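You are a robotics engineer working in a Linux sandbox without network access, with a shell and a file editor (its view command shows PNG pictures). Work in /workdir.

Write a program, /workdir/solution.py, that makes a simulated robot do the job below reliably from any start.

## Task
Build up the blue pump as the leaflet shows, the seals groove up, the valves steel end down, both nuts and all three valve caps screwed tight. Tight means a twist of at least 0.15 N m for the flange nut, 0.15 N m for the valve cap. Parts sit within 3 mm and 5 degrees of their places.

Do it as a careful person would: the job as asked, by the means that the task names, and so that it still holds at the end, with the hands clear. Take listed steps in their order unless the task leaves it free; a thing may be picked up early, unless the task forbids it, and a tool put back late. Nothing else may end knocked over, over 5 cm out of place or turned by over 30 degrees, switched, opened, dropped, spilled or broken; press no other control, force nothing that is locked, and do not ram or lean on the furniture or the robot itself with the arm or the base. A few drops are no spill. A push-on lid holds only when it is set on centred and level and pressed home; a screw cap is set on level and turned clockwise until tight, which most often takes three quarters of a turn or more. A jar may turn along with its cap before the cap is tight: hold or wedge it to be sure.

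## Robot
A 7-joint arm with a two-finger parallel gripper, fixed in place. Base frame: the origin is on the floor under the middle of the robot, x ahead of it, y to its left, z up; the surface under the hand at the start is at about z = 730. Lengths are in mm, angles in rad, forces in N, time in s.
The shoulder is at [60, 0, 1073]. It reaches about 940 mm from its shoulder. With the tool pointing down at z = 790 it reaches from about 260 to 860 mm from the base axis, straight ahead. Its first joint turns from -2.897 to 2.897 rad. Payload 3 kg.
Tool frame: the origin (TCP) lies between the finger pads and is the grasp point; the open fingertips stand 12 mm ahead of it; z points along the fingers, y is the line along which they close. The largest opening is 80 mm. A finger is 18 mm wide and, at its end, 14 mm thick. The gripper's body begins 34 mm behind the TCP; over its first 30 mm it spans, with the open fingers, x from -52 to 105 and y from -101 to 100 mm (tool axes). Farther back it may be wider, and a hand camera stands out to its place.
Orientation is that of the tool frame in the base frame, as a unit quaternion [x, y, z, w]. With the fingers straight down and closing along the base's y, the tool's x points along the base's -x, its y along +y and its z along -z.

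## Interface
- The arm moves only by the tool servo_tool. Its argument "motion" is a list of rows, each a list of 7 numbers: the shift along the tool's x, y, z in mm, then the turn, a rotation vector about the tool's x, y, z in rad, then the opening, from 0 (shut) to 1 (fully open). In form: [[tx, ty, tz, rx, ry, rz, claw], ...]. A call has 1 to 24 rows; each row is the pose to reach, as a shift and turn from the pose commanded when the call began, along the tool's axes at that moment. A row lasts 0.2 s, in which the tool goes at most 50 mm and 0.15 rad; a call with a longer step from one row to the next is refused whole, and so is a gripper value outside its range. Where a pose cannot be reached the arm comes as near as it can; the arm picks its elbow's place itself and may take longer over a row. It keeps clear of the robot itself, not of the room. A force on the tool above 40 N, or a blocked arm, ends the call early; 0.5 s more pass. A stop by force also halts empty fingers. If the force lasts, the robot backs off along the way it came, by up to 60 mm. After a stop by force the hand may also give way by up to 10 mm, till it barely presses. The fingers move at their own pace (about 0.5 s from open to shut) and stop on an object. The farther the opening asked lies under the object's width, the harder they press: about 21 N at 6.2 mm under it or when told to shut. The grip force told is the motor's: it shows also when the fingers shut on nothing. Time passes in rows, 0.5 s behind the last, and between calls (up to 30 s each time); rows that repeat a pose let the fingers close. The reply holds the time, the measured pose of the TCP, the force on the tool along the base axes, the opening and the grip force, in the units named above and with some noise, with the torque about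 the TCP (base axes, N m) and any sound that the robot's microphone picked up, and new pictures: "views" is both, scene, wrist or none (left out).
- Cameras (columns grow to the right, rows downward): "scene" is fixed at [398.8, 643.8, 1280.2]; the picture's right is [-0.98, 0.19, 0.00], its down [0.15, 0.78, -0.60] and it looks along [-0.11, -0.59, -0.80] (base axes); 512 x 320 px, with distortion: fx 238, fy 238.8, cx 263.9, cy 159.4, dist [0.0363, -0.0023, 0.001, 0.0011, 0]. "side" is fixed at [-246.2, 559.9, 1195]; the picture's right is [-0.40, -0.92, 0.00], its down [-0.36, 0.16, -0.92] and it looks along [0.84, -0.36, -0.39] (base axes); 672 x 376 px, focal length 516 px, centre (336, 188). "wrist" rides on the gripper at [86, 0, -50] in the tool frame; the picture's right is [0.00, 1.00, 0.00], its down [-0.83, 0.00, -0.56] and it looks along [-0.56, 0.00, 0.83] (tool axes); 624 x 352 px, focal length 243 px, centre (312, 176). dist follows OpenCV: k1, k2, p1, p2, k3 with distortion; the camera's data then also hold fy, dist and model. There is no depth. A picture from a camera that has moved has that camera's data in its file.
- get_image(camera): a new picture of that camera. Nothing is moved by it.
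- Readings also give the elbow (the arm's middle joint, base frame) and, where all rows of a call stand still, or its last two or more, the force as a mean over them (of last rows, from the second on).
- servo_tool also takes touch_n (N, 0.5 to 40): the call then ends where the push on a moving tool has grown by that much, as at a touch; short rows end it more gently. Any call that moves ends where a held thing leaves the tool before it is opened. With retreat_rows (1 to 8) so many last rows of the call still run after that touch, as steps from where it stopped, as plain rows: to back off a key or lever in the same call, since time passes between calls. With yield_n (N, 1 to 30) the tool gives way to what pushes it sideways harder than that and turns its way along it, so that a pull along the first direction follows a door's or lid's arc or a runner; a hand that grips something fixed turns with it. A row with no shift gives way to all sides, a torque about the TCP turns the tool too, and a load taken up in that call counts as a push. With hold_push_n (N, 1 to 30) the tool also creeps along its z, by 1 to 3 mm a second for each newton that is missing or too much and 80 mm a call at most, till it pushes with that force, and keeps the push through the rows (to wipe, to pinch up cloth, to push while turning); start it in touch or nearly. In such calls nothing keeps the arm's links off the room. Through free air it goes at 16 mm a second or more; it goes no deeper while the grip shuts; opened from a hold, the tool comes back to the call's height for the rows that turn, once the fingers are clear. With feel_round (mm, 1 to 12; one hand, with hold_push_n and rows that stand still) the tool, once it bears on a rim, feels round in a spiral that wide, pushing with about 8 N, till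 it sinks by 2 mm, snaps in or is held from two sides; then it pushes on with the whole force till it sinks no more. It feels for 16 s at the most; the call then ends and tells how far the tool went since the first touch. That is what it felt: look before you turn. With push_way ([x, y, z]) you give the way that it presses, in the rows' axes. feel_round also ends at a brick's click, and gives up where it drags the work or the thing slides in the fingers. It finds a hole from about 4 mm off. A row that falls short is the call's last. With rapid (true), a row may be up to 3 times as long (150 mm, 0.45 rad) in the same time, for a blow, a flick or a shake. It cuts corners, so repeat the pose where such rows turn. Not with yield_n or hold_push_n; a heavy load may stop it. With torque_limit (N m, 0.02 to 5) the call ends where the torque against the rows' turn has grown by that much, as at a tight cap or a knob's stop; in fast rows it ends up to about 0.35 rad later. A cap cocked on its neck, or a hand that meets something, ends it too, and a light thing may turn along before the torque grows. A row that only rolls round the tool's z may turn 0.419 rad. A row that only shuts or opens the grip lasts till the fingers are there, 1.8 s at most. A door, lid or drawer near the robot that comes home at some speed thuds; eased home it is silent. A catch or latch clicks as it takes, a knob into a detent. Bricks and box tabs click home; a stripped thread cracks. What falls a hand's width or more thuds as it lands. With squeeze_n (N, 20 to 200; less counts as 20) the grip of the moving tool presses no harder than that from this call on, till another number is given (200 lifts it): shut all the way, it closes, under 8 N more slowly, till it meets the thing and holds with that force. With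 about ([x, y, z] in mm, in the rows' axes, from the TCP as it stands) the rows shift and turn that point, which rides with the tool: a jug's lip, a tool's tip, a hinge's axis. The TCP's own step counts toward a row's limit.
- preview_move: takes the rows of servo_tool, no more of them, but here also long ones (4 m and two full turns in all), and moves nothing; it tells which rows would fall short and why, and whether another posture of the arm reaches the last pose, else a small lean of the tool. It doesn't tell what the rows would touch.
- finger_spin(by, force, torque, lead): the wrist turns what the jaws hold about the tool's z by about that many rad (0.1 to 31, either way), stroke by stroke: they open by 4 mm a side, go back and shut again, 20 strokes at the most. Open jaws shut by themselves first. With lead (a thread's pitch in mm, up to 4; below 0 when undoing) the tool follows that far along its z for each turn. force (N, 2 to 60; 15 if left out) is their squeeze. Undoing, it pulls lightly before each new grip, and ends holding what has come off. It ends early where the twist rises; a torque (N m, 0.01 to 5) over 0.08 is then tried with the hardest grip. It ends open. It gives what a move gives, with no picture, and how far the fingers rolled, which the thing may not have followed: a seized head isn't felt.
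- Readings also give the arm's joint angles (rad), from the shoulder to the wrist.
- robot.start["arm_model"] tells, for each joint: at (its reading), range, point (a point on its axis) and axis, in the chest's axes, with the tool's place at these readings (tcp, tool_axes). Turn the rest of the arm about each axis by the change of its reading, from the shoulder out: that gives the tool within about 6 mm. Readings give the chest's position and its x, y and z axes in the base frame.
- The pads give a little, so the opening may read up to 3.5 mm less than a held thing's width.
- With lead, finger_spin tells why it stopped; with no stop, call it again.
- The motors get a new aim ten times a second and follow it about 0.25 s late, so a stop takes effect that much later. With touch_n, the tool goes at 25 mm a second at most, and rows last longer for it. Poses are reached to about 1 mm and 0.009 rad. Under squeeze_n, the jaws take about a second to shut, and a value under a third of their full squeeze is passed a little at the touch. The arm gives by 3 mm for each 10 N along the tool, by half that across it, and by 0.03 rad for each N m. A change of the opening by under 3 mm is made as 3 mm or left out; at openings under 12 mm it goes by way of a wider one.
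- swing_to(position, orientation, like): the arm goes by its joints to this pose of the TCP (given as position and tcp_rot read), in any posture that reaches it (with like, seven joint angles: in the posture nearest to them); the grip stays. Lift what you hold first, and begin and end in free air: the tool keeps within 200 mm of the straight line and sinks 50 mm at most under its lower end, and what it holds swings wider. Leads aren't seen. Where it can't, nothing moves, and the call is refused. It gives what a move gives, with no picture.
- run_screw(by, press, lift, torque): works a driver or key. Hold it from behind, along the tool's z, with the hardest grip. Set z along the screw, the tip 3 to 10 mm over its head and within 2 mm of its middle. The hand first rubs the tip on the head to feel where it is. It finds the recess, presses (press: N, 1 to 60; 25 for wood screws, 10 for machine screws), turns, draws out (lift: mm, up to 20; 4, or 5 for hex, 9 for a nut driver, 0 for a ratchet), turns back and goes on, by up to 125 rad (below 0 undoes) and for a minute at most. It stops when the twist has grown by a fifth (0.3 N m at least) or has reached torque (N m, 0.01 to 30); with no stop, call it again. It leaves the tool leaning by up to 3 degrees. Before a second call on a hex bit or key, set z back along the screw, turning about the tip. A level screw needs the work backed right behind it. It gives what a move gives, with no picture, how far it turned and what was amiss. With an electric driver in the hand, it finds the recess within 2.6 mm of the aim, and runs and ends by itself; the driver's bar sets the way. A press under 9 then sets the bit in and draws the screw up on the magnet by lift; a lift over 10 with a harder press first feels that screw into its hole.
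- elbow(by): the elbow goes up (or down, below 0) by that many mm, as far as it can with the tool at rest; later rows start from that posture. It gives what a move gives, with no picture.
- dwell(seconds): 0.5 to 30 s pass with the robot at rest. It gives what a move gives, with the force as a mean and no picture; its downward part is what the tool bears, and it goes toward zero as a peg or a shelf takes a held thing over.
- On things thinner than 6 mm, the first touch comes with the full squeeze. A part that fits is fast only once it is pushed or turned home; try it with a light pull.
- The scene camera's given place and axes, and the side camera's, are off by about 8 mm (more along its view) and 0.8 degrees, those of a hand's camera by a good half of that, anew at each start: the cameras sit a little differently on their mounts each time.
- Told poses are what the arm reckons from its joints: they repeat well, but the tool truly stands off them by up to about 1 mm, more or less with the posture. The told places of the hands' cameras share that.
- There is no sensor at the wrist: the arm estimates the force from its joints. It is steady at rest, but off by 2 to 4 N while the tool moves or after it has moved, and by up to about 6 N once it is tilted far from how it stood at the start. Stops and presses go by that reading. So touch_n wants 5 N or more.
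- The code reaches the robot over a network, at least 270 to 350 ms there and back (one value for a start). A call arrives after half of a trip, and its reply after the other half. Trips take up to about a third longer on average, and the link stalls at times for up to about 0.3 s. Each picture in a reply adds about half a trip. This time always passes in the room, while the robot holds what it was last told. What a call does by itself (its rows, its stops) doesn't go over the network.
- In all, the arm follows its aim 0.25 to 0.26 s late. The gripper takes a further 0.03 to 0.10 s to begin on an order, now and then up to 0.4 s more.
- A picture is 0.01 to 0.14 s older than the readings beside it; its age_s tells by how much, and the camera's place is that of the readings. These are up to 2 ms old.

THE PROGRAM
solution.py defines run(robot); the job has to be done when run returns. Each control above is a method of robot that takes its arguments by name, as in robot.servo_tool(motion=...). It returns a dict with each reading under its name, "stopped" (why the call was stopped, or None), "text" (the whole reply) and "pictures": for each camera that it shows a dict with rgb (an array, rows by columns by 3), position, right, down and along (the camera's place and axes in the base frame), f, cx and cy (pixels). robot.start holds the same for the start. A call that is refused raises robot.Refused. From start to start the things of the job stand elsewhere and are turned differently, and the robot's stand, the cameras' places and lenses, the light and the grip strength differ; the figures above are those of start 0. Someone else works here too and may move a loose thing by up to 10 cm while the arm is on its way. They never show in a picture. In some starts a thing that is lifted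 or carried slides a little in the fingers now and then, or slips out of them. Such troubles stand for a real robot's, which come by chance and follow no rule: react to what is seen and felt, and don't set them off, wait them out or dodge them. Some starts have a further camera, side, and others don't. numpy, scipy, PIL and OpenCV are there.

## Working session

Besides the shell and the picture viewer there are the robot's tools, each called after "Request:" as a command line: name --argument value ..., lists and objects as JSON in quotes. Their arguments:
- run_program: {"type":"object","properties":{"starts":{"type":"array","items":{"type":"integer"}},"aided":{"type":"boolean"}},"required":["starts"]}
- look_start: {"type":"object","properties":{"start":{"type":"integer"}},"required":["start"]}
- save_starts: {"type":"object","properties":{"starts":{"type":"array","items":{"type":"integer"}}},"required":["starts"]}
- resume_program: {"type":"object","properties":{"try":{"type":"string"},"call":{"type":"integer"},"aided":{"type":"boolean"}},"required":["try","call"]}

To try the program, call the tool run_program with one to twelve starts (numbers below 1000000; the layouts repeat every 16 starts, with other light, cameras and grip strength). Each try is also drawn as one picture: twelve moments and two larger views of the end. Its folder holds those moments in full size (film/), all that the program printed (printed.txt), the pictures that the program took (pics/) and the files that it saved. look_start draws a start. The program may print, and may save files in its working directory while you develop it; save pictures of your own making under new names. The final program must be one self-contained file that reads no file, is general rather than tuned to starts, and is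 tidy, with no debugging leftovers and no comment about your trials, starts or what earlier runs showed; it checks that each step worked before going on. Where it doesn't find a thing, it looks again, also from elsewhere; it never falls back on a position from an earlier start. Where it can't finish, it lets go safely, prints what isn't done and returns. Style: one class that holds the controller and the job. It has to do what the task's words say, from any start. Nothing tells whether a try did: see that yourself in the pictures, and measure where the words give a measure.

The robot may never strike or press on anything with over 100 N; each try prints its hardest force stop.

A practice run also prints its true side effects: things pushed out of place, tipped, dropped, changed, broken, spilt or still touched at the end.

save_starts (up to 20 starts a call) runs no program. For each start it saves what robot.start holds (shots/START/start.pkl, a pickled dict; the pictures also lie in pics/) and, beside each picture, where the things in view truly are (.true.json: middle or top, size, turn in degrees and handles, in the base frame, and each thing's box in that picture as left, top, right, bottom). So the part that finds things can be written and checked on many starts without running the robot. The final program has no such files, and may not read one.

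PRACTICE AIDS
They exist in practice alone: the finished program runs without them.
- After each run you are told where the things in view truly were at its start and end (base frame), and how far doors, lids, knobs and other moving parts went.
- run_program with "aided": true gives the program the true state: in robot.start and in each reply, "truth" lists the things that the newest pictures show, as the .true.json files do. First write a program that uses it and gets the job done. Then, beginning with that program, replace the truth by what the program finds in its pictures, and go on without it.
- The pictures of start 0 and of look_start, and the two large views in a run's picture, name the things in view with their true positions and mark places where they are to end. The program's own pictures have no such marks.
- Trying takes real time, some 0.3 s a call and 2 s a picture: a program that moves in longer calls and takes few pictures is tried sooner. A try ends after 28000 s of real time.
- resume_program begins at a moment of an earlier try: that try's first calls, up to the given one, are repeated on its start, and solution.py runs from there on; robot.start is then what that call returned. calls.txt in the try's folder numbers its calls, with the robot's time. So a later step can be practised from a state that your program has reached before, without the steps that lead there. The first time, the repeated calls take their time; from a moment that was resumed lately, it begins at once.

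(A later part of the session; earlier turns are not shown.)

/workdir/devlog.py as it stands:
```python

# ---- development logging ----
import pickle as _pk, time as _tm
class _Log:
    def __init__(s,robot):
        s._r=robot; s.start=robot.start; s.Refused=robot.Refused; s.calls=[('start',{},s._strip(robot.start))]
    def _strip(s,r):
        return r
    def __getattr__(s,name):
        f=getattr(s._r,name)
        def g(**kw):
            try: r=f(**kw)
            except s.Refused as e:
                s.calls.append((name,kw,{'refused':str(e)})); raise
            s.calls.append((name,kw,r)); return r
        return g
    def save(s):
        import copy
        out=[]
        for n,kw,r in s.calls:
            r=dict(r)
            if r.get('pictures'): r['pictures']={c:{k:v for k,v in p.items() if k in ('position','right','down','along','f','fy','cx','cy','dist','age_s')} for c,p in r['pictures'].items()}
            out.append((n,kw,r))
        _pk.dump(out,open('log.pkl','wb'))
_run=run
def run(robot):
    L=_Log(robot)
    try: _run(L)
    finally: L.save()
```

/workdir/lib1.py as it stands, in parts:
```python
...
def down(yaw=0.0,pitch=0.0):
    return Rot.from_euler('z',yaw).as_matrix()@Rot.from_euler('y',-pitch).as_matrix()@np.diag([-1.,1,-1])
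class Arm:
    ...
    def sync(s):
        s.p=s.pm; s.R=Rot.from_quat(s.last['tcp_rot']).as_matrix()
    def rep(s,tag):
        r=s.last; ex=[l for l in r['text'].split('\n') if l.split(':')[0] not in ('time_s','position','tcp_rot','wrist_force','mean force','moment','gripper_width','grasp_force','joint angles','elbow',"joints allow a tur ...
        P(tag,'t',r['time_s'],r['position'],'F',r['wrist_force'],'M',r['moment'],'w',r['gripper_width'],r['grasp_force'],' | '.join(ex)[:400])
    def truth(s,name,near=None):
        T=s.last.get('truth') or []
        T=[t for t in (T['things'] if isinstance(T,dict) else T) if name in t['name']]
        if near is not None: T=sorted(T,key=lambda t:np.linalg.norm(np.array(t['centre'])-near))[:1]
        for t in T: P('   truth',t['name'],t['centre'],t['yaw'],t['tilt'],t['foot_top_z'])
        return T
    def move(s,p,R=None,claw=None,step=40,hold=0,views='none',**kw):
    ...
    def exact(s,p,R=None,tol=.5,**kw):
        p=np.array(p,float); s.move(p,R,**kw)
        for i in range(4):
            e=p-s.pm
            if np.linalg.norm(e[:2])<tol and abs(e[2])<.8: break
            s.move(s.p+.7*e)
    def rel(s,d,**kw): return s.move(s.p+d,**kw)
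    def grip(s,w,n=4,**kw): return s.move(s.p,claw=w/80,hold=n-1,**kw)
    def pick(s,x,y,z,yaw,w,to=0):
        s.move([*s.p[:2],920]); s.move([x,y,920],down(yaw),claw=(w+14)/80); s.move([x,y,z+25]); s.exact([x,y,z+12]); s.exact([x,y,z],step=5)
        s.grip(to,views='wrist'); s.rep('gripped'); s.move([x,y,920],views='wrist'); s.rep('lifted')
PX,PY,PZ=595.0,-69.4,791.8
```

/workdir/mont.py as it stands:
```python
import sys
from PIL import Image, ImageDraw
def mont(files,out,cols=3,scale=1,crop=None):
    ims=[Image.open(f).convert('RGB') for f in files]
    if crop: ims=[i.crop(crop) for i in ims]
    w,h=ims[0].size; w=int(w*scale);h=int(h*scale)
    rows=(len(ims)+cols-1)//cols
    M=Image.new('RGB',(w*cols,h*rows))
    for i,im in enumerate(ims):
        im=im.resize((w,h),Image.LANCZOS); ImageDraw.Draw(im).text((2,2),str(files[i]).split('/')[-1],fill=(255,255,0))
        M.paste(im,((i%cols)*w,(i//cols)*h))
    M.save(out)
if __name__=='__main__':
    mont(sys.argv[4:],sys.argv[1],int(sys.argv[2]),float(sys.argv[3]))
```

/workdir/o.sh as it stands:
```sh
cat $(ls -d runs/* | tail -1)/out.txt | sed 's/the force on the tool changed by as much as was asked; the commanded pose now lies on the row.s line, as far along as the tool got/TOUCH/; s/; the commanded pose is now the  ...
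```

```bash
cd /workdir && sh o.sh; tail -2 $(ls -d runs/* | tail -1)/calls.txt
```

```text
gripped t 12.5 [571.7, 179.0, 744.2] F [0.1, -2.1, 0.4] M [0.05, 0.08, 0.08] w 14.0 39.6 
lifted t 14.5 [571.6, 178.3, 920.2] F [0.4, -1.9, -0.2] M [0.12, 0.23, -0.07] w 14.0 40.0 
deep t 20.8 [595.1, 22.8, 827.3] F [1.5, -2.7, 1.6] M [0.23, 0.22, 0.08] w 14.0 40.0 
   truth hollow dowel [595.0, 22.0, 800.0] 87.0 0 [794.0, 806.0]
gripped t 41.7 [470.5, 6.8, 744.5] F [1.1, -2.7, 1.0] M [0.16, 0.44, 0.12] w 0.0 30.0 
lifted t 43.7 [470.8, 6.5, 920.1] F [-0.5, -0.6, 1.1] M [0.18, 0.02, -0.11] w 0.0 30.4 
deep t 50.5 [595.3, -161.7, 870.0] F [0.6, -2.4, 1.1] M [0.21, 0.08, 0.07] w 0.0 0.1 stops so far: 1, the hardest at 40 N | stopped in row 3: the force on the tool passed its limit at 40 N (the readings are from after the stop)
   truth hollow dowel [595.0, 22.0, 800.0] 87.0 0 [794.0, 806.0]
gripped t 64.4 [492.0, 94.4, 743.5] F [0.0, -2.1, -0.9] M [0.15, -0.02, 0.14] w 31.0 40.1 stops so far: 1, the hardest at 40 N
lifted t 66.4 [492.0, 93.8, 918.7] F [0.1, -1.0, 0.0] M [0.1, 0.08, 0.06] w 31.0 39.9 stops so far: 1, the hardest at 40 N
feel t 91.0 [594.5, -19.8, 810.9] F [15.3, 7.8, 5.8] M [0.3, 0.06, 0.01] w 31.0 39.9 the tool went since the first touch: [-1.0, -0.4, -1.1] | stops so far: 1, the hardest at 40 N
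   truth seal retainer [595.0, -20.0, 799.0] -105.0 0 [794.0, 804.0]
gripped t 112.4 [400.5, 221.1, 743.8] F [0.7, -0.3, 2.2] M [-0.01, 0.24, 0.04] w 31.0 40.3 stops so far: 1, the hardest at 40 N
lifted t 114.3 [400.2, 220.0, 921.0] F [-1.6, -2.0, -0.2] M [0.24, -0.11, 0.02] w 31.0 39.9 stops so far: 1, the hardest at 40 N
feel t 130.3 [595.3, -69.8, 807.7] F [1.2, -1.2, 0.9] M [0.23, 0.16, 0.08] w 31.0 40.2 the tool went since the first touch: [-0.5, -0.6, -0.1] | stops so far: 1, the hardest at 40 N | stopped in row 6: it sank and bears again, or is held from two sides
   truth seal retainer [595.0, -70.0, 799.0] -9.0 0 [794.0, 804.0]
gripped t 144.9 [684.5, 79.3, 744.4] F [-0.2, -1.8, 0.0] M [0.12, 0.11, 0.14] w 31.0 39.8 stops so far: 1, the hardest at 40 N
lifted t 147.1 [683.9, 78.8, 919.6] F [0.7, -1.0, 0.6] M [0.04, 0.18, 0.02] w 31.0 39.8 stops so far: 1, the hardest at 40 N
feel t 172.8 [595.6, -118.5, 811.0] F [-0.7, -6.5, 6.6] M [0.1, 0.0, 0.0] w 31.0 40.3 the tool went since the first touch: [0.0, 0.7, -0.9] | stops so far: 1, the hardest at 40 N
   truth seal retainer [595.0, -120.0, 799.0] -54.0 0 [794.0, 804.0]
grip t 198.6 [618.0, 194.7, 743.6] F [0.9, -1.7, 2.4] M [0.17, 0.27, -0.02] w 26.2 1.1 stops so far: 1, the hardest at 40 N
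   truth cup seal [595.0, -20.0, 832.0] 103.0 2 [827.0, 836.0]
deep t 212.8 [595.3, -19.4, 818.3] F [2.7, -2.0, 2.2] M [0.18, 0.14, 0.11] w 27.2 5.0 stops so far: 1, the hardest at 40 N
   truth cup seal [595.0, -20.0, 821.0] 97.0 6 [815.0, 827.0]
   truth cup seal [595.0, -20.0, 808.0] 97.0 0 [804.0, 812.0]
press t 223.0 [594.7, -18.1, 823.3] F [-1.3, -2.6, 5.2] M [0.2, 0.07, 0.08] w 20.5 0.0 stops so far: 1, the hardest at 40 N | stopped in row 11: TOUCH
   truth cup seal [595.0, -20.0, 807.0] 97.0 0 [803.0, 811.0]
push t 225.4 [594.7, -18.3, 822.2] F [-7.7, -1.8, 21.0] M [0.17, 0.1, 0.06] w 20.8 0.1 stops so far: 1, the hardest at 40 N
up t 227.0 [594.7, -19.1, 834.7] F [-0.2, -0.9, 2.0] M [0.1, 0.13, 0.02] w 20.8 0.1 stops so far: 1, the hardest at 40 N
   truth cup seal [595.0, -20.0, 808.0] 97.0 0 [804.0, 812.0]
grip t 245.4 [713.0, 252.0, 743.8] F [0.5, -1.8, 0.9] M [0.05, 0.05, 0.09] w 26.0 1.7 stops so far: 1, the hardest at 40 N
   truth cup seal [596.0, -70.0, 832.0] -152.0 2 [827.0, 836.0]
deep t 257.7 [595.4, -69.3, 821.1] F [-0.8, -2.1, 4.4] M [0.06, 0.21, 0.16] w 26.2 1.6 stops so far: 1, the hardest at 40 N
   truth cup seal [595.0, -69.0, 823.0] -148.0 5 [818.0, 829.0]
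   truth cup seal [595.0, -70.0, 808.0] -142.0 0 [804.0, 812.0]
press t 267.0 [595.0, -69.2, 824.0] F [-0.5, -1.3, 4.7] M [0.07, 0.21, 0.04] w 20.2 0.0 stops so far: 1, the hardest at 40 N | stopped in row 10: TOUCH
   truth cup seal [595.0, -70.0, 808.0] -143.0 0 [804.0, 812.0]
push t 269.4 [595.3, -69.3, 822.1] F [-5.5, -0.9, 20.7] M [0.09, 0.25, -0.05] w 20.2 0.1 stops so far: 1, the hardest at 40 N
up t 271.0 [594.9, -69.2, 834.2] F [0.6, -2.4, 0.5] M [0.17, 0.2, -0.05] w 20.2 0.0 stops so far: 1, the hardest at 40 N
   truth cup seal [595.0, -70.0, 808.0] -143.0 0 [804.0, 812.0]
grip t 288.3 [396.7, -13.3, 743.5] F [0.9, -2.6, 1.4] M [0.18, 0.12, 0.11] w 26.2 2.0 stops so far: 1, the hardest at 40 N
   truth cup seal [595.0, -119.0, 830.0] -91.0 0 [826.0, 835.0]
deep t 299.2 [595.5, -118.6, 829.4] F [-0.4, -2.7, 1.6] M [0.1, 0.03, 0.07] w 26.2 2.0 stops so far: 1, the hardest at 40 N | stopped in row 10: TOUCH
   truth cup seal [595.0, -119.0, 823.0] -90.0 5 [818.0, 829.0]
   truth cup seal [595.0, -119.0, 821.0] -90.0 17 [813.0, 829.0]
press t 312.4 [594.5, -119.4, 824.1] F [-1.7, -1.8, 3.0] M [-0.01, 0.11, 0.19] w 20.0 0.1 stops so far: 1, the hardest at 40 N | stopped in row 10: TOUCH
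   truth cup seal [595.0, -120.0, 808.0] -89.0 0 [804.0, 812.0]
push t 314.8 [594.9, -119.2, 822.0] F [-7.9, -0.9, 20.9] M [0.07, 0.02, 0.08] w 20.5 1.1 stops so far: 1, the hardest at 40 N
up t 316.6 [594.3, -119.3, 834.3] F [-1.3, -1.9, 1.2] M [0.09, -0.02, -0.01] w 20.2 0.0 stops so far: 1, the hardest at 40 N
   truth cup seal [595.0, -120.0, 808.0] -89.0 0 [804.0, 812.0]
   truth alloy pump head [484.0, -130.0, 755.0] 79.0 0 [730.0, 779.0]
171 318.1 s servo_tool
172 323.3 s servo_tool
```

```bash
cd /workdir && cat > exp.py <<'E'
def run(robot):
    a=Arm(robot)
    a.move([445,66,930],down(0.3))
    a.pick(445,66,744,0.3,15)
    S=np.array([PX,PY-92,857.])
    a.move([*S[:2],920],down(0))
    a.exact(S+[0,0,16])
    a.move(S+[0,0,-30],step=3,touch_n=8); a.rep('deep')
    a.grip(26,views='wrist'); a.truth('dowel',S)
    a.move([*a.p[:2],930]); a.move([484,-130,930],down(np.radians(79)),claw=1,views='wrist'); a.truth('head')
    for z in (870,830,800): a.move([484,-130,z],views='wrist')
E
cat lib1.py exp.py devlog.py > solution.py
```

```text
(no output)
```

Request:
resume_program --try "013_start1" --call 171 --aided true

```text
start 1: the program ran to its end; ended at 355 s after 22 calls; force stops 1, the hardest at 40 N; side effects: none; picture: runs/014_start1/film.png
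truly, at the start (base frame, mm): alloy pump head middle [484.0, -130.0, 755.0], turned 79.0 degrees; hollow dowel middle [572.0, 179.0, 736.0], turned 87.0 degrees; hollow dowel middle [471.0, 7.0, 736.0], turned -151.0 degrees; seal retainer middle [492.0, 94.0, 735.0], turned -165.0 degrees; cup seal middle [397.0, -13.0, 734.0], turned -1.0 degrees; cage valve middle [637.0, -318.0, 742.0], turned -132.0 degrees; seal retainer middle [400.0, 221.0, 735.0], turned -44.0 degrees; cup seal middle [713.0, 252.0, 734.0], turned 155.0 degrees; cage valve middle [662.0, -228.0, 742.0], turned -175.0 degrees; seal retainer middle [685.0, 79.0, 735.0], turned 40.0 degrees; cup seal middle [618.0, 194.0, 734.0], turned 13.0 degrees; cage valve middle [706.0, -166.0, 742.0], turned -68.0 degrees; flange nut middle [775.0, -242.0, 737.0], turned -50.0 degrees; flange nut middle [705.0, -10.0, 737.0], turned -148.0 degrees; valve cap middle [489.0, -274.0, 739.0], turned 167.0 degrees; valve cap middle [609.0, -255.0, 739.0], turned -133.0 degrees
truly, at the end (base frame, mm): alloy pump head middle [484.0, -130.0, 755.0], turned 79.0 degrees; hollow dowel middle [595.0, 22.0, 800.0], turned 87.0 degrees; hollow dowel middle [595.0, -162.0, 800.0], turned -179.0 degrees; seal retainer middle [595.0, -20.0, 799.0], turned -105.0 degrees; cup seal middle [595.0, -120.0, 808.0], turned -89.0 degrees; cage valve middle [637.0, -318.0, 742.0], turned -132.0 degrees; seal retainer middle [595.0, -70.0, 799.0], turned -9.0 degrees; cup seal middle [595.0, -70.0, 808.0], turned -143.0 degrees; cage valve middle [662.0, -228.0, 742.0], turned -175.0 degrees; seal retainer middle [595.0, -120.0, 799.0], turned -54.0 degrees; cup seal middle [595.0, -20.0, 808.0], turned 97.0 degrees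; cage valve middle [706.0, -166.0, 742.0], turned -68.0 degrees; flange nut middle [775.0, -242.0, 737.0], turned -50.0 degrees; flange nut middle [705.0, -10.0, 737.0], turned -148.0 degrees; valve cap middle [609.0, -255.0, 739.0], turned -133.0 degrees; valve cap middle [700.0, -62.0, 739.0], turned -178.0 degrees
```

```bash
cd /workdir && sh o.sh; D=$(ls -d runs/* | tail -1); tail -2 $D/calls.txt;  python3 mont.py v/a.png 2 1.4 $(ls $D/pics/*wrist.png | tail -4)
```

```text
gripped t 334.1 [445.2, 66.3, 744.1] F [0.5, -2.3, 1.4] M [0.21, 0.15, -0.05] w 14.0 40.3 stops so far: 1, the hardest at 40 N
lifted t 336.1 [445.1, 66.8, 920.4] F [-1.2, -3.2, 0.5] M [0.31, -0.07, -0.01] w 14.0 39.9 stops so far: 1, the hardest at 40 N
deep t 344.9 [595.4, -161.7, 827.8] F [0.3, -1.8, 1.3] M [0.07, 0.18, 0.07] w 14.0 39.8 stops so far: 1, the hardest at 40 N
   truth hollow dowel [595.0, -162.0, 800.0] -179.0 0 [794.0, 806.0]
   truth alloy pump head [484.0, -130.0, 755.0] 79.0 0 [730.0, 779.0]
192 353.7 s servo_tool
193 354.9 s servo_tool
```

View /workdir/v/a.png

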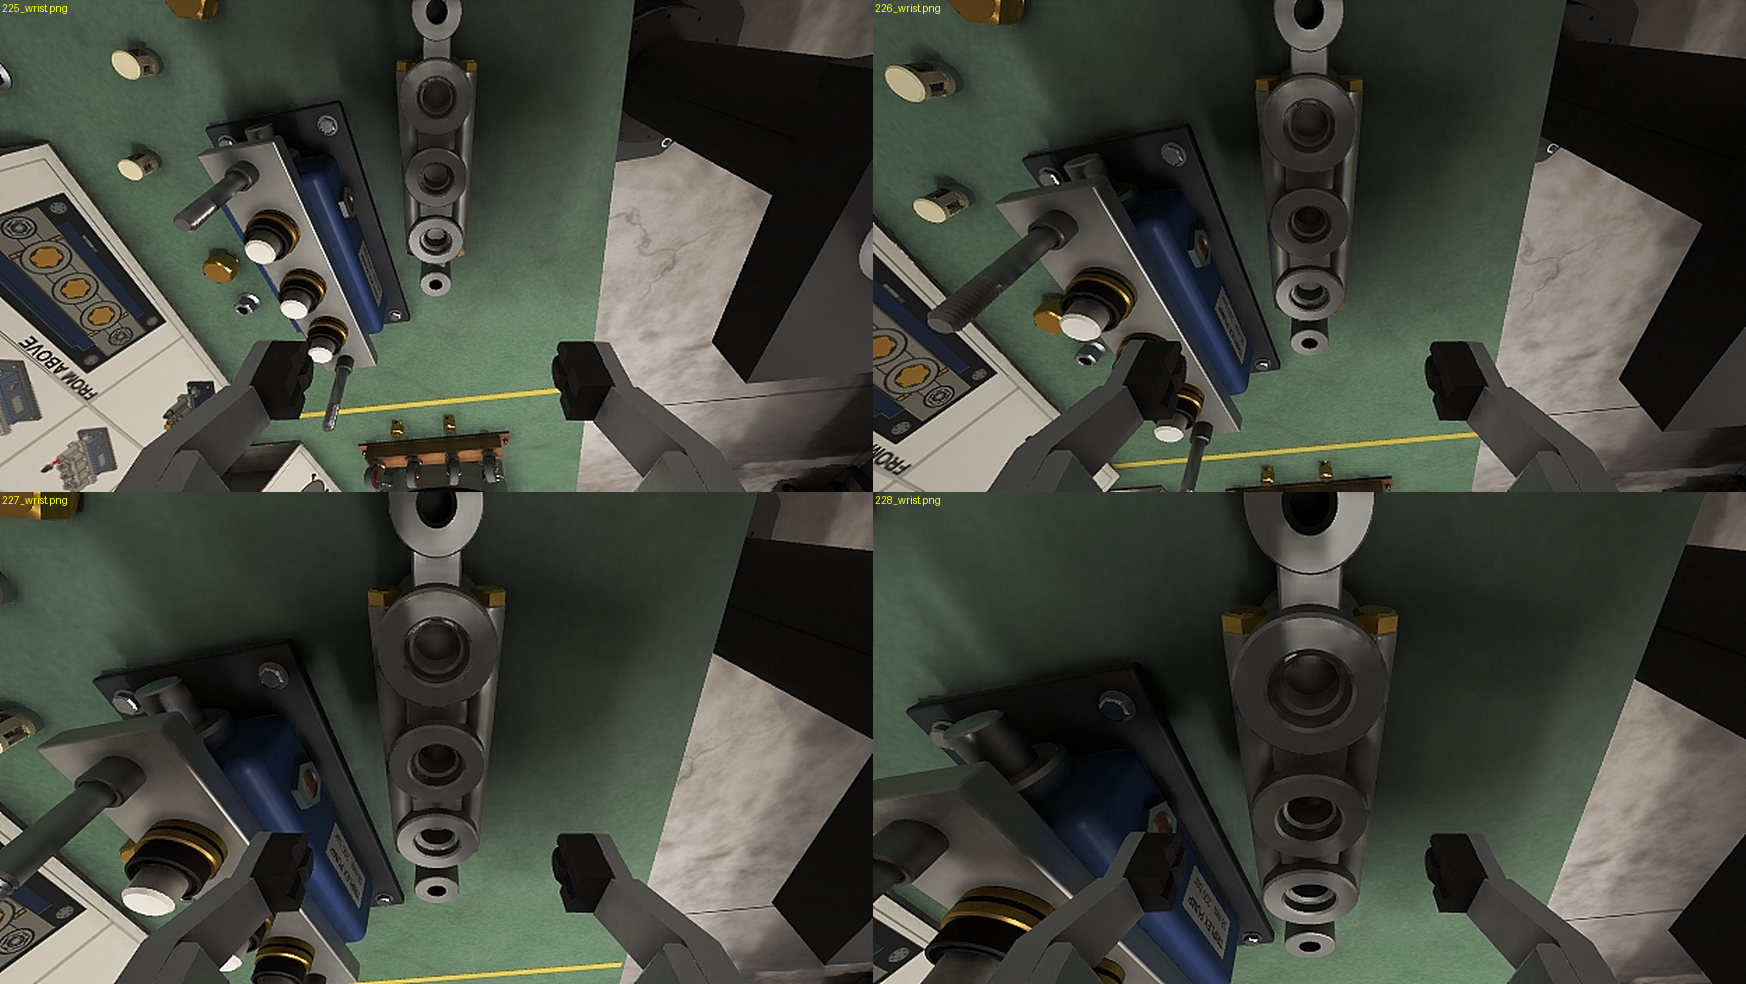

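```bash
cd /workdir && cat > exp.py <<'E'
def run(robot):
    a=Arm(robot)
    a.move([484,-130,785],down(np.radians(79)),step=3,touch_n=8);a.rep('d')
    a.move([484,-130,771],step=2,touch_n=8,views='wrist');a.rep('d')
    a.grip(0,views='wrist'); a.rep('grip'); a.truth('head')
    a.rel([0,0,10],step=3,views='wrist'); a.rep('lift'); a.truth('head')
    a.move([484,-130,930],step=15,views='wrist',hold=3); a.rep('lift'); a.truth('head')
    a.move([PX,PY,930],down(np.pi/2),step=15,views='wrist'); a.rep('over'); a.truth('head')
    a.exact([PX,PY,905],views='wrist'); a.rep('over'); a.truth('head')
    a.move([*a.p[:2],880],step=2,touch_n=8,views='wrist'); a.rep('down'); a.truth('head')
E
cat lib1.py exp.py devlog.py > solution.py
```

```text
(no output)
```

Request:
resume_program --try "014_start1" --call 193 --aided true

```text
start 1: the program ran to its end; ended at 378 s after 11 calls; force stops 0; side effects: tp head is still touched; picture: runs/015_start1/film.png
truly, at the start (base frame, mm): alloy pump head middle [484.0, -130.0, 755.0], turned 79.0 degrees; hollow dowel middle [572.0, 179.0, 736.0], turned 87.0 degrees; hollow dowel middle [471.0, 7.0, 736.0], turned -151.0 degrees; seal retainer middle [492.0, 94.0, 735.0], turned -165.0 degrees; cup seal middle [397.0, -13.0, 734.0], turned -1.0 degrees; cage valve middle [637.0, -318.0, 742.0], turned -132.0 degrees; seal retainer middle [400.0, 221.0, 735.0], turned -44.0 degrees; cup seal middle [713.0, 252.0, 734.0], turned 155.0 degrees; cage valve middle [662.0, -228.0, 742.0], turned -175.0 degrees; seal retainer middle [685.0, 79.0, 735.0], turned 40.0 degrees; cup seal middle [618.0, 194.0, 734.0], turned 13.0 degrees; cage valve middle [706.0, -166.0, 742.0], turned -68.0 degrees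; flange nut middle [775.0, -242.0, 737.0], turned -50.0 degrees; flange nut middle [705.0, -10.0, 737.0], turned -148.0 degrees; valve cap middle [489.0, -274.0, 739.0], turned 167.0 degrees; valve cap middle [609.0, -255.0, 739.0], turned -133.0 degrees
truly, at the end (base frame, mm): alloy pump head middle [595.0, -69.0, 863.0], turned 90.0 degrees; hollow dowel middle [595.0, 22.0, 800.0], turned 87.0 degrees; hollow dowel middle [595.0, -162.0, 800.0], turned -179.0 degrees; seal retainer middle [595.0, -20.0, 799.0], turned -105.0 degrees; cup seal middle [595.0, -120.0, 808.0], turned -89.0 degrees; cage valve middle [637.0, -318.0, 742.0], turned -132.0 degrees; seal retainer middle [595.0, -70.0, 799.0], turned -9.0 degrees; cup seal middle [595.0, -70.0, 808.0], turned -143.0 degrees; seal retainer middle [595.0, -120.0, 799.0], turned -54.0 degrees; cup seal middle [595.0, -20.0, 808.0], turned 97.0 degrees; cage valve middle [706.0, -166.0, 742.0], turned -68.0 degrees; flange nut middle [775.0, -242.0, 737.0], turned -50.0 degrees; flange nut middle [705.0, -10.0, 737.0], turned -148.0 degrees; valve cap middle [489.0, -274.0, 739.0], turned 167.0 degrees; valve cap middle [609.0, -255.0, 739.0], turned -133.0 degrees; valve cap middle [700.0, -62.0, 739.0], turned -178.0 degrees
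```

```bash
cd /workdir && sh o.sh; D=$(ls -d runs/* | tail -1); tail -2 $D/calls.txt;  python3 mont.py v/a.png 3 1 $(ls $D/pics/*wrist.png | tail -6)
```

```text
d t 357.0 [483.5, -129.5, 784.7] F [-0.4, -3.1, 0.5] M [0.26, 0.2, 0.25] w 80.0 0.0 stops so far: 1, the hardest at 40 N
d t 359.4 [483.2, -130.5, 770.4] F [0.5, -2.6, 0.9] M [0.17, 0.14, -0.02] w 80.0 0.0 stops so far: 1, the hardest at 40 N
grip t 361.4 [483.3, -130.4, 770.5] F [0.6, -2.9, 0.8] M [0.33, 0.17, 0.01] w 47.2 39.7 stops so far: 1, the hardest at 40 N
   truth alloy pump head [483.0, -130.0, 755.0] 79.0 0 [730.0, 779.0]
lift t 363.2 [483.0, -130.2, 780.7] F [-0.2, -1.9, -5.7] M [0.12, 0.11, -0.06] w 47.2 39.4 stops so far: 1, the hardest at 40 N
   truth alloy pump head [483.0, -130.0, 765.0] 79.0 0 [740.0, 789.0]
lift t 366.8 [483.7, -129.5, 929.1] F [-1.1, -2.4, -5.5] M [0.17, -0.03, 0.07] w 47.2 39.9 stops so far: 1, the hardest at 40 N
   truth alloy pump head [484.0, -129.0, 913.0] 79.0 0 [888.0, 938.0]
over t 369.6 [595.4, -69.4, 928.9] F [0.0, -2.8, -5.6] M [0.04, 0.03, 0.05] w 47.2 40.6 stops so far: 1, the hardest at 40 N
   truth alloy pump head [595.0, -69.0, 913.0] 90.0 0 [888.0, 937.0]
over t 374.2 [594.8, -69.0, 905.4] F [0.3, -2.3, -4.9] M [0.13, 0.18, 0.03] w 47.2 39.9 stops so far: 1, the hardest at 40 N
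   truth alloy pump head [595.0, -68.0, 889.0] 90.0 0 [865.0, 914.0]
down t 377.6 [595.2, -70.1, 878.9] F [0.4, -3.2, -4.3] M [0.17, 0.33, 0.04] w 47.2 39.4 stops so far: 1, the hardest at 40 N
   truth alloy pump head [595.0, -69.0, 863.0] 90.0 0 [838.0, 888.0]
203 374.2 s servo_tool
204 377.6 s servo_tool
```

View /workdir/v/a.png

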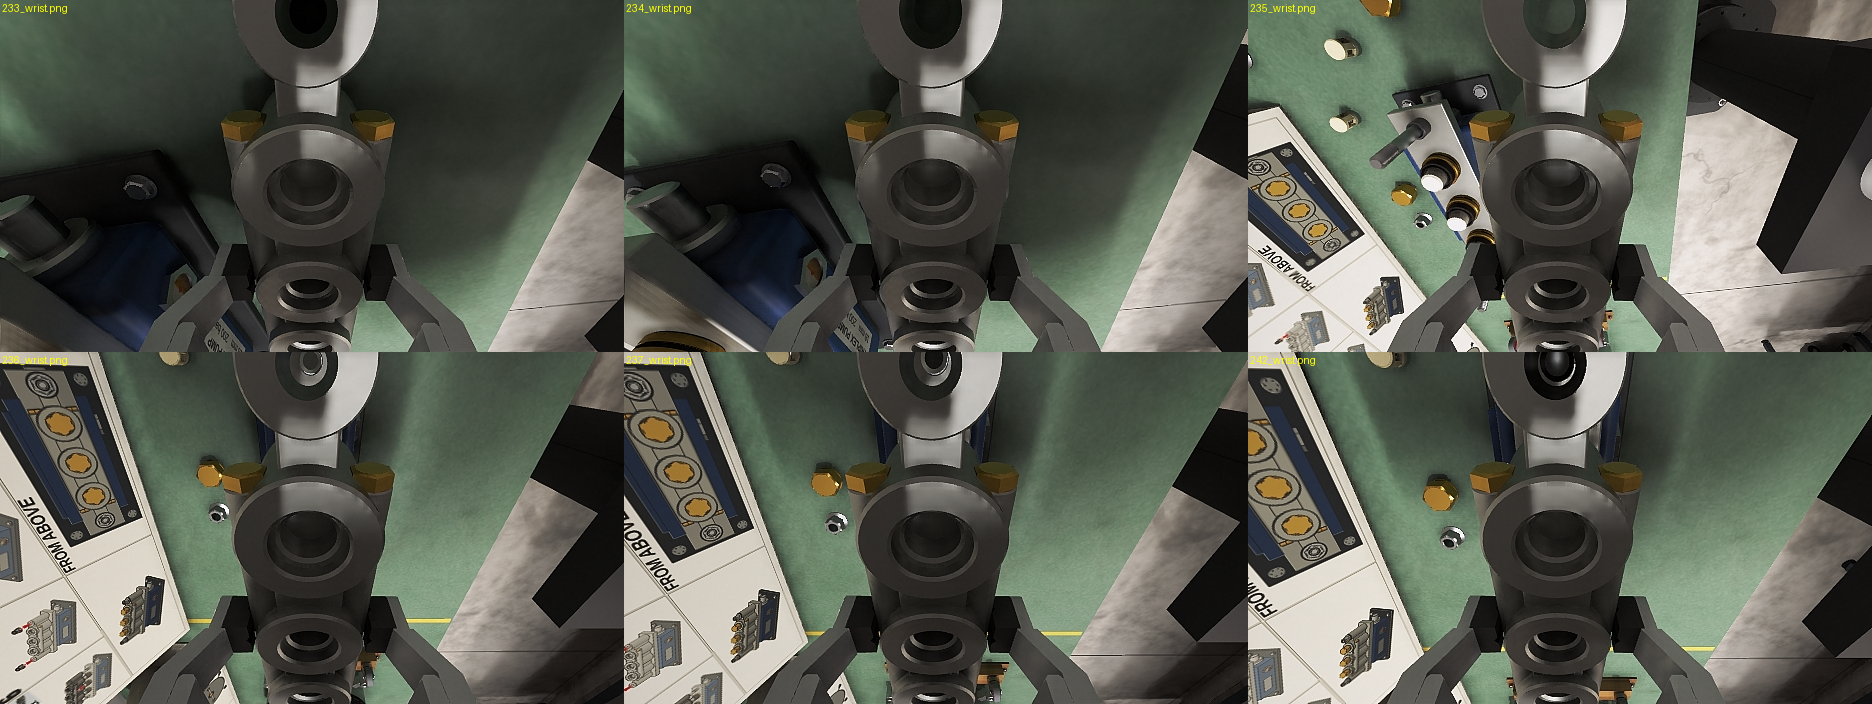

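```bash
cd /workdir && cat > exp.py <<'E'
def run(robot):
    a=Arm(robot)
    for dx,dy,dth in ((1,0,0),(0,1.2,0),(2,0,0),(0,0,1),(0,0,2)):
        a.move([*a.p[:2],905],step=4)
        a.move([PX+dx,PY+dy,904],down(np.pi/2+np.radians(dth)));a.exact([PX+dx,PY+dy,904],views='wrist'); a.rep(f'over {dx,dy,dth}'); a.truth('head')
        a.move([*a.p[:2],885],step=1.5,touch_n=6); a.rep('  down')
        if a.last['stopped']:
            a.move(a.p,hold=5,hold_push_n=8,feel_round=4,views='wrist'); a.rep('  feel'); a.truth('head')
    a.move([*a.p[:2],905],step=4)
    a.move([PX,PY,904],down(np.pi/2));a.exact([PX,PY,904])
    a.move([*a.p[:2],860],step=3,touch_n=8); a.rep('  down')
    for i in range(3):
        a.move([*a.p[:2],832],step=1.5,touch_n=12,views='wrist'); a.rep('  down'); a.truth('head')
    a.move(a.p,hold=8,hold_push_n=28,views='wrist'); a.rep('push'); a.truth('head')
    a.grip(70,views='wrist');a.rep('open'); a.truth('head')
    a.move([*a.p[:2],930],step=10,views='wrist'); a.truth('head')
E
cat lib1.py exp.py devlog.py > solution.py
```

```text
(no output)
```

Request:
resume_program --try "015_start1" --call 204 --aided true

```text
start 1: the program ran to its end; ended at 445 s after 35 calls; force stops 0; side effects: none; picture: runs/016_start1/film.png
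truly, at the start (base frame, mm): alloy pump head middle [484.0, -130.0, 755.0], turned 79.0 degrees; hollow dowel middle [572.0, 179.0, 736.0], turned 87.0 degrees; hollow dowel middle [471.0, 7.0, 736.0], turned -151.0 degrees; seal retainer middle [492.0, 94.0, 735.0], turned -165.0 degrees; cup seal middle [397.0, -13.0, 734.0], turned -1.0 degrees; cage valve middle [637.0, -318.0, 742.0], turned -132.0 degrees; seal retainer middle [400.0, 221.0, 735.0], turned -44.0 degrees; cup seal middle [713.0, 252.0, 734.0], turned 155.0 degrees; cage valve middle [662.0, -228.0, 742.0], turned -175.0 degrees; seal retainer middle [685.0, 79.0, 735.0], turned 40.0 degrees; cup seal middle [618.0, 194.0, 734.0], turned 13.0 degrees; cage valve middle [706.0, -166.0, 742.0], turned -68.0 degrees; flange nut middle [775.0, -242.0, 737.0], turned -50.0 degrees; flange nut middle [705.0, -10.0, 737.0], turned -148.0 degrees; valve cap middle [489.0, -274.0, 739.0], turned 167.0 degrees; valve cap middle [609.0, -255.0, 739.0], turned -133.0 degrees
truly, at the end (base frame, mm): alloy pump head middle [594.0, -69.0, 819.0], turned 90.0 degrees; hollow dowel middle [595.0, 23.0, 800.0], turned 86.0 degrees; hollow dowel middle [595.0, -162.0, 800.0], turned -179.0 degrees; seal retainer middle [595.0, -20.0, 799.0], turned -105.0 degrees; cup seal middle [595.0, -120.0, 808.0], turned -89.0 degrees; seal retainer middle [595.0, -70.0, 799.0], turned -9.0 degrees; cup seal middle [595.0, -69.0, 808.0], turned -142.0 degrees; seal retainer middle [595.0, -119.0, 799.0], turned -54.0 degrees; cup seal middle [595.0, -20.0, 808.0], turned 97.0 degrees; cage valve middle [706.0, -166.0, 742.0], turned -68.0 degrees; flange nut middle [775.0, -242.0, 737.0], turned -50.0 degrees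; flange nut middle [705.0, -10.0, 737.0], turned -148.0 degrees; valve cap middle [489.0, -274.0, 739.0], turned 167.0 degrees; valve cap middle [609.0, -255.0, 739.0], turned -133.0 degrees; valve cap middle [700.0, -62.0, 739.0], turned -178.0 degrees; leaflet middle [884.0, 10.0, 863.0], turned -94.0 degrees
```

```bash
cd /workdir && sh o.sh | sed 's/stops so far: 1, the hardest at 40 N//'; D=$(ls -d runs/* | tail -1); tail -2 $D/calls.txt;  python3 mont.py v/a.png 3 1 $(ls $D/pics/*wrist.png | tail -3)
```

```text
over (1, 0, 0) t 384.2 [596.4, -69.5, 904.0] F [-1.6, -2.1, -4.3] M [0.02, 0.07, -0.06] w 47.2 39.9 
   truth alloy pump head [596.0, -69.0, 888.0] 90.0 0 [863.0, 913.0]
  down t 387.6 [596.5, -69.2, 885.8] F [0.6, -1.9, -3.8] M [0.08, 0.09, 0.02] w 47.2 39.8 
over (0, 1.2, 0) t 391.5 [594.9, -67.9, 904.8] F [-1.0, 0.1, -4.7] M [-0.15, 0.12, -0.11] w 47.2 40.4 
   truth alloy pump head [595.0, -67.0, 888.0] 90.0 0 [863.0, 914.0]
  down t 395.1 [595.6, -67.8, 885.8] F [0.6, -0.1, -4.6] M [-0.03, 0.17, 0.16] w 47.2 39.7 
over (2, 0, 0) t 402.2 [596.6, -69.3, 903.5] F [-0.6, -2.3, -5.4] M [0.14, 0.09, 0.05] w 47.2 39.4 
   truth alloy pump head [596.0, -68.0, 888.0] 90.0 0 [862.0, 913.0]
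  down t 405.6 [597.4, -68.8, 885.4] F [1.3, -1.9, -4.4] M [0.25, 0.3, 0.11] w 47.2 39.7 
over (0, 0, 1) t 409.5 [594.7, -69.3, 904.5] F [1.0, -1.0, -5.1] M [0.11, 0.25, -0.07] w 47.2 40.3 
   truth alloy pump head [595.0, -69.0, 888.0] 91.0 0 [863.0, 913.0]
  down t 413.1 [595.3, -68.9, 885.6] F [0.1, -3.2, -3.3] M [0.22, 0.16, 0.14] w 47.2 39.7 
over (0, 0, 2) t 417.1 [594.7, -69.4, 904.3] F [0.1, -1.9, -5.0] M [0.1, 0.09, -0.07] w 47.2 39.9 
   truth alloy pump head [595.0, -69.0, 888.0] 92.0 0 [863.0, 913.0]
  down t 420.7 [595.1, -69.5, 885.3] F [-0.5, -2.4, -5.4] M [0.1, 0.23, -0.21] w 47.2 40.0 
  down t 429.0 [594.8, -69.8, 860.8] F [-0.4, -3.0, -5.3] M [0.08, 0.15, 0.15] w 47.2 40.0  | stopped in row 15: TOUCH
  down t 433.9 [594.8, -69.6, 835.1] F [0.6, -4.1, 1.1] M [0.39, 0.14, 0.16] w 47.2 39.8 
   truth alloy pump head [595.0, -69.0, 819.0] 90.0 0 [794.0, 843.0]
  down t 435.1 [594.8, -69.6, 835.1] F [0.9, -3.1, 1.7] M [0.07, 0.09, 0.05] w 47.2 39.8 
   truth alloy pump head [595.0, -69.0, 819.0] 90.0 0 [794.0, 843.0]
  down t 436.2 [594.8, -69.6, 835.0] F [0.9, -3.1, 1.8] M [0.41, 0.05, 0.22] w 47.2 39.7 
   truth alloy pump head [595.0, -69.0, 819.0] 90.0 0 [794.0, 843.0]
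push t 439.0 [594.9, -69.6, 832.8] F [-6.0, -3.4, 20.6] M [0.24, 0.23, 0.04] w 47.2 40.0 
   truth alloy pump head [595.0, -69.0, 819.0] 90.0 0 [794.0, 843.0]
open t 441.8 [594.5, -69.9, 832.8] F [0.5, -2.8, -0.5] M [0.25, 0.21, 0.14] w 70.2 0.1 
   truth alloy pump head [594.0, -69.0, 819.0] 90.0 0 [794.0, 843.0]
   truth alloy pump head [594.0, -69.0, 819.0] 90.0 0 [794.0, 843.0]
238 441.8 s servo_tool
239 444.8 s servo_tool
```

View /workdir/v/a.png

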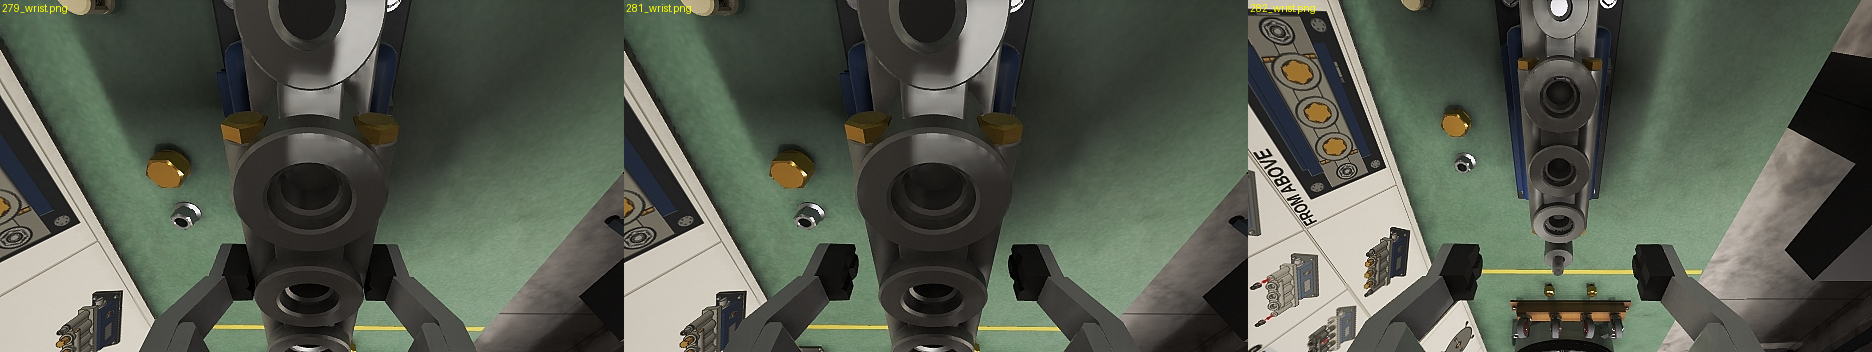

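```bash
cd /workdir && cat > exp.py <<'E'
def run(robot):
    a=Arm(robot)
    a.move([775,-242,930],down(np.radians(-50)),views='wrist'); a.truth('nut')
    a.pick(775,-242,747,np.radians(-50),20)
    S=np.array([PX,PY-92,857.])
    a.move([*S[:2],920],down(0),views='wrist'); a.truth('nut',S)
    for off in ((2,0),(0,1.2),(0,0)):
        a.exact(S+[*off,23],views='wrist' if off==(0,0) else 'none'); a.rep(f'above {off}')
        a.rel([0,0,-16],step=1.5,touch_n=6,views='wrist'); a.rep('  down'); a.truth('nut',S)
        if off!=(0,0): a.move(S+[*off,23],step=5)
    for i in range(4):
        a.last=robot.finger_spin(by=12,force=15,torque=0.25,lead=1.5); a.sync(); a.rep('spin'); a.claw=a.last['gripper_width']/80
        a.move(a.p,views='wrist'); a.truth('nut',S)
E
cat lib1.py exp.py devlog.py > solution.py
```

```text
(no output)
```

Request:
resume_program --try "016_start1" --call 239 --aided true

```text
start 1: the program ran to its end; ended at 675 s after 35 calls; force stops 0; side effects: none; picture: runs/017_start1/film.png
truly, at the start (base frame, mm): alloy pump head middle [484.0, -130.0, 755.0], turned 79.0 degrees; hollow dowel middle [572.0, 179.0, 736.0], turned 87.0 degrees; hollow dowel middle [471.0, 7.0, 736.0], turned -151.0 degrees; seal retainer middle [492.0, 94.0, 735.0], turned -165.0 degrees; cup seal middle [397.0, -13.0, 734.0], turned -1.0 degrees; cage valve middle [637.0, -318.0, 742.0], turned -132.0 degrees; seal retainer middle [400.0, 221.0, 735.0], turned -44.0 degrees; cup seal middle [713.0, 252.0, 734.0], turned 155.0 degrees; cage valve middle [662.0, -228.0, 742.0], turned -175.0 degrees; seal retainer middle [685.0, 79.0, 735.0], turned 40.0 degrees; cup seal middle [618.0, 194.0, 734.0], turned 13.0 degrees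; cage valve middle [706.0, -166.0, 742.0], turned -68.0 degrees; flange nut middle [775.0, -242.0, 737.0], turned -50.0 degrees; flange nut middle [705.0, -10.0, 737.0], turned -148.0 degrees; valve cap middle [489.0, -274.0, 739.0], turned 167.0 degrees; valve cap middle [609.0, -255.0, 739.0], turned -133.0 degrees
truly, at the end (base frame, mm): alloy pump head middle [594.0, -69.0, 818.0], turned 90.0 degrees; hollow dowel middle [595.0, 23.0, 800.0], turned 86.0 degrees; hollow dowel middle [595.0, -162.0, 800.0], turned -179.0 degrees; seal retainer middle [595.0, -20.0, 799.0], turned -105.0 degrees; cup seal middle [595.0, -120.0, 808.0], turned -89.0 degrees; cage valve middle [637.0, -318.0, 742.0], turned -132.0 degrees; seal retainer middle [595.0, -70.0, 799.0], turned -9.0 degrees; cup seal middle [595.0, -69.0, 808.0], turned -142.0 degrees; seal retainer middle [595.0, -119.0, 799.0], turned -54.0 degrees; cup seal middle [595.0, -20.0, 808.0], turned 97.0 degrees; cage valve middle [706.0, -166.0, 742.0], turned -68.0 degrees; flange nut middle [595.0, -162.0, 850.0], turned -10.0 degrees; flange nut middle [705.0, -10.0, 737.0], turned -148.0 degrees; valve cap middle [489.0, -274.0, 739.0], turned 167.0 degrees; valve cap middle [609.0, -255.0, 739.0], turned -133.0 degrees; valve cap middle [700.0, -62.0, 739.0], turned -178.0 degrees
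```

```bash
cd /workdir && sh o.sh | sed 's/stops so far: 1, the hardest at 40 N//'; D=$(ls -d runs/* | tail -1); tail -2 $D/calls.txt;  python3 mont.py v/a.png 3 1 $(ls $D/pics/*wrist.png | tail -12)
```

```text
   truth flange nut [775.0, -242.0, 737.0] -50.0 0 [730.0, 744.0]
   truth flange nut [705.0, -10.0, 737.0] -148.0 0 [730.0, 744.0]
gripped t 461.6 [775.0, -242.2, 746.9] F [0.6, -1.4, 1.8] M [0.0, 0.18, 0.13] w 16.2 39.3 
lifted t 463.6 [775.3, -241.6, 920.0] F [0.3, -2.0, -0.2] M [0.15, 0.27, -0.07] w 16.2 39.8 
   truth flange nut [594.0, -162.0, 910.0] 0.0 0 [903.0, 917.0]
above (2, 0) t 471.5 [597.5, -161.8, 879.3] F [0.2, -1.1, 0.5] M [0.05, 0.2, 0.11] w 16.2 39.6 
  down t 473.9 [597.0, -161.7, 872.7] F [-1.4, -1.3, 1.3] M [0.08, -0.01, 0.05] w 16.2 40.0  | stopped in row 8: TOUCH
   truth flange nut [596.0, -162.0, 863.0] 0.0 0 [855.0, 870.0]
above (0, 1.2) t 477.3 [595.1, -159.8, 880.1] F [-0.8, -1.9, -0.6] M [0.08, -0.02, -0.02] w 16.2 39.8 
  down t 479.9 [595.3, -161.8, 869.4] F [1.1, -5.6, -3.5] M [0.39, -0.06, 0.09] w 16.2 40.1  | stopped in row 9: TOUCH
   truth flange nut [595.0, -162.0, 859.0] 0.0 0 [852.0, 866.0]
above (0, 0) t 483.7 [594.7, -161.0, 880.4] F [-1.6, -3.3, 0.4] M [0.28, -0.02, 0.05] w 16.2 40.2 
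  down t 486.4 [595.3, -161.7, 869.4] F [2.0, -5.2, 0.0] M [0.14, 0.08, 0.18] w 16.2 40.1  | stopped in row 10: TOUCH
   truth flange nut [595.0, -162.0, 859.0] 0.0 0 [852.0, 866.0]
spin t 525.0 [595.1, -161.8, 866.9] F [0.1, -1.7, -0.4] M [0.08, 0.1, -0.06] w 26.8 0.1  | fingers rolled: 12.008 | strokes: 5
   truth flange nut [595.0, -162.0, 856.0] 32.0 0 [849.0, 863.0]
spin t 572.2 [595.1, -161.9, 864.8] F [-0.3, -3.1, 1.3] M [0.28, 0.15, 0.0] w 26.5 0.1  | fingers rolled: 12.008 | strokes: 5
   truth flange nut [595.0, -162.0, 853.0] 65.0 0 [846.0, 860.0]
spin t 619.4 [595.1, -162.3, 861.7] F [0.3, -2.1, 0.1] M [0.13, 0.18, -0.03] w 26.5 0.1  | fingers rolled: 12.008 | strokes: 5
   truth flange nut [595.0, -162.0, 850.0] 96.0 0 [843.0, 857.0]
spin t 673.3 [594.2, -161.2, 861.4] F [0.6, -2.5, -0.2] M [0.23, 0.27, -0.04] w 26.5 0.0  | fingers rolled: 12.008 | strokes: 6
   truth flange nut [595.0, -162.0, 850.0] -10.0 0 [843.0, 857.0]
273 673.3 s finger_spin
274 674.5 s servo_tool
```

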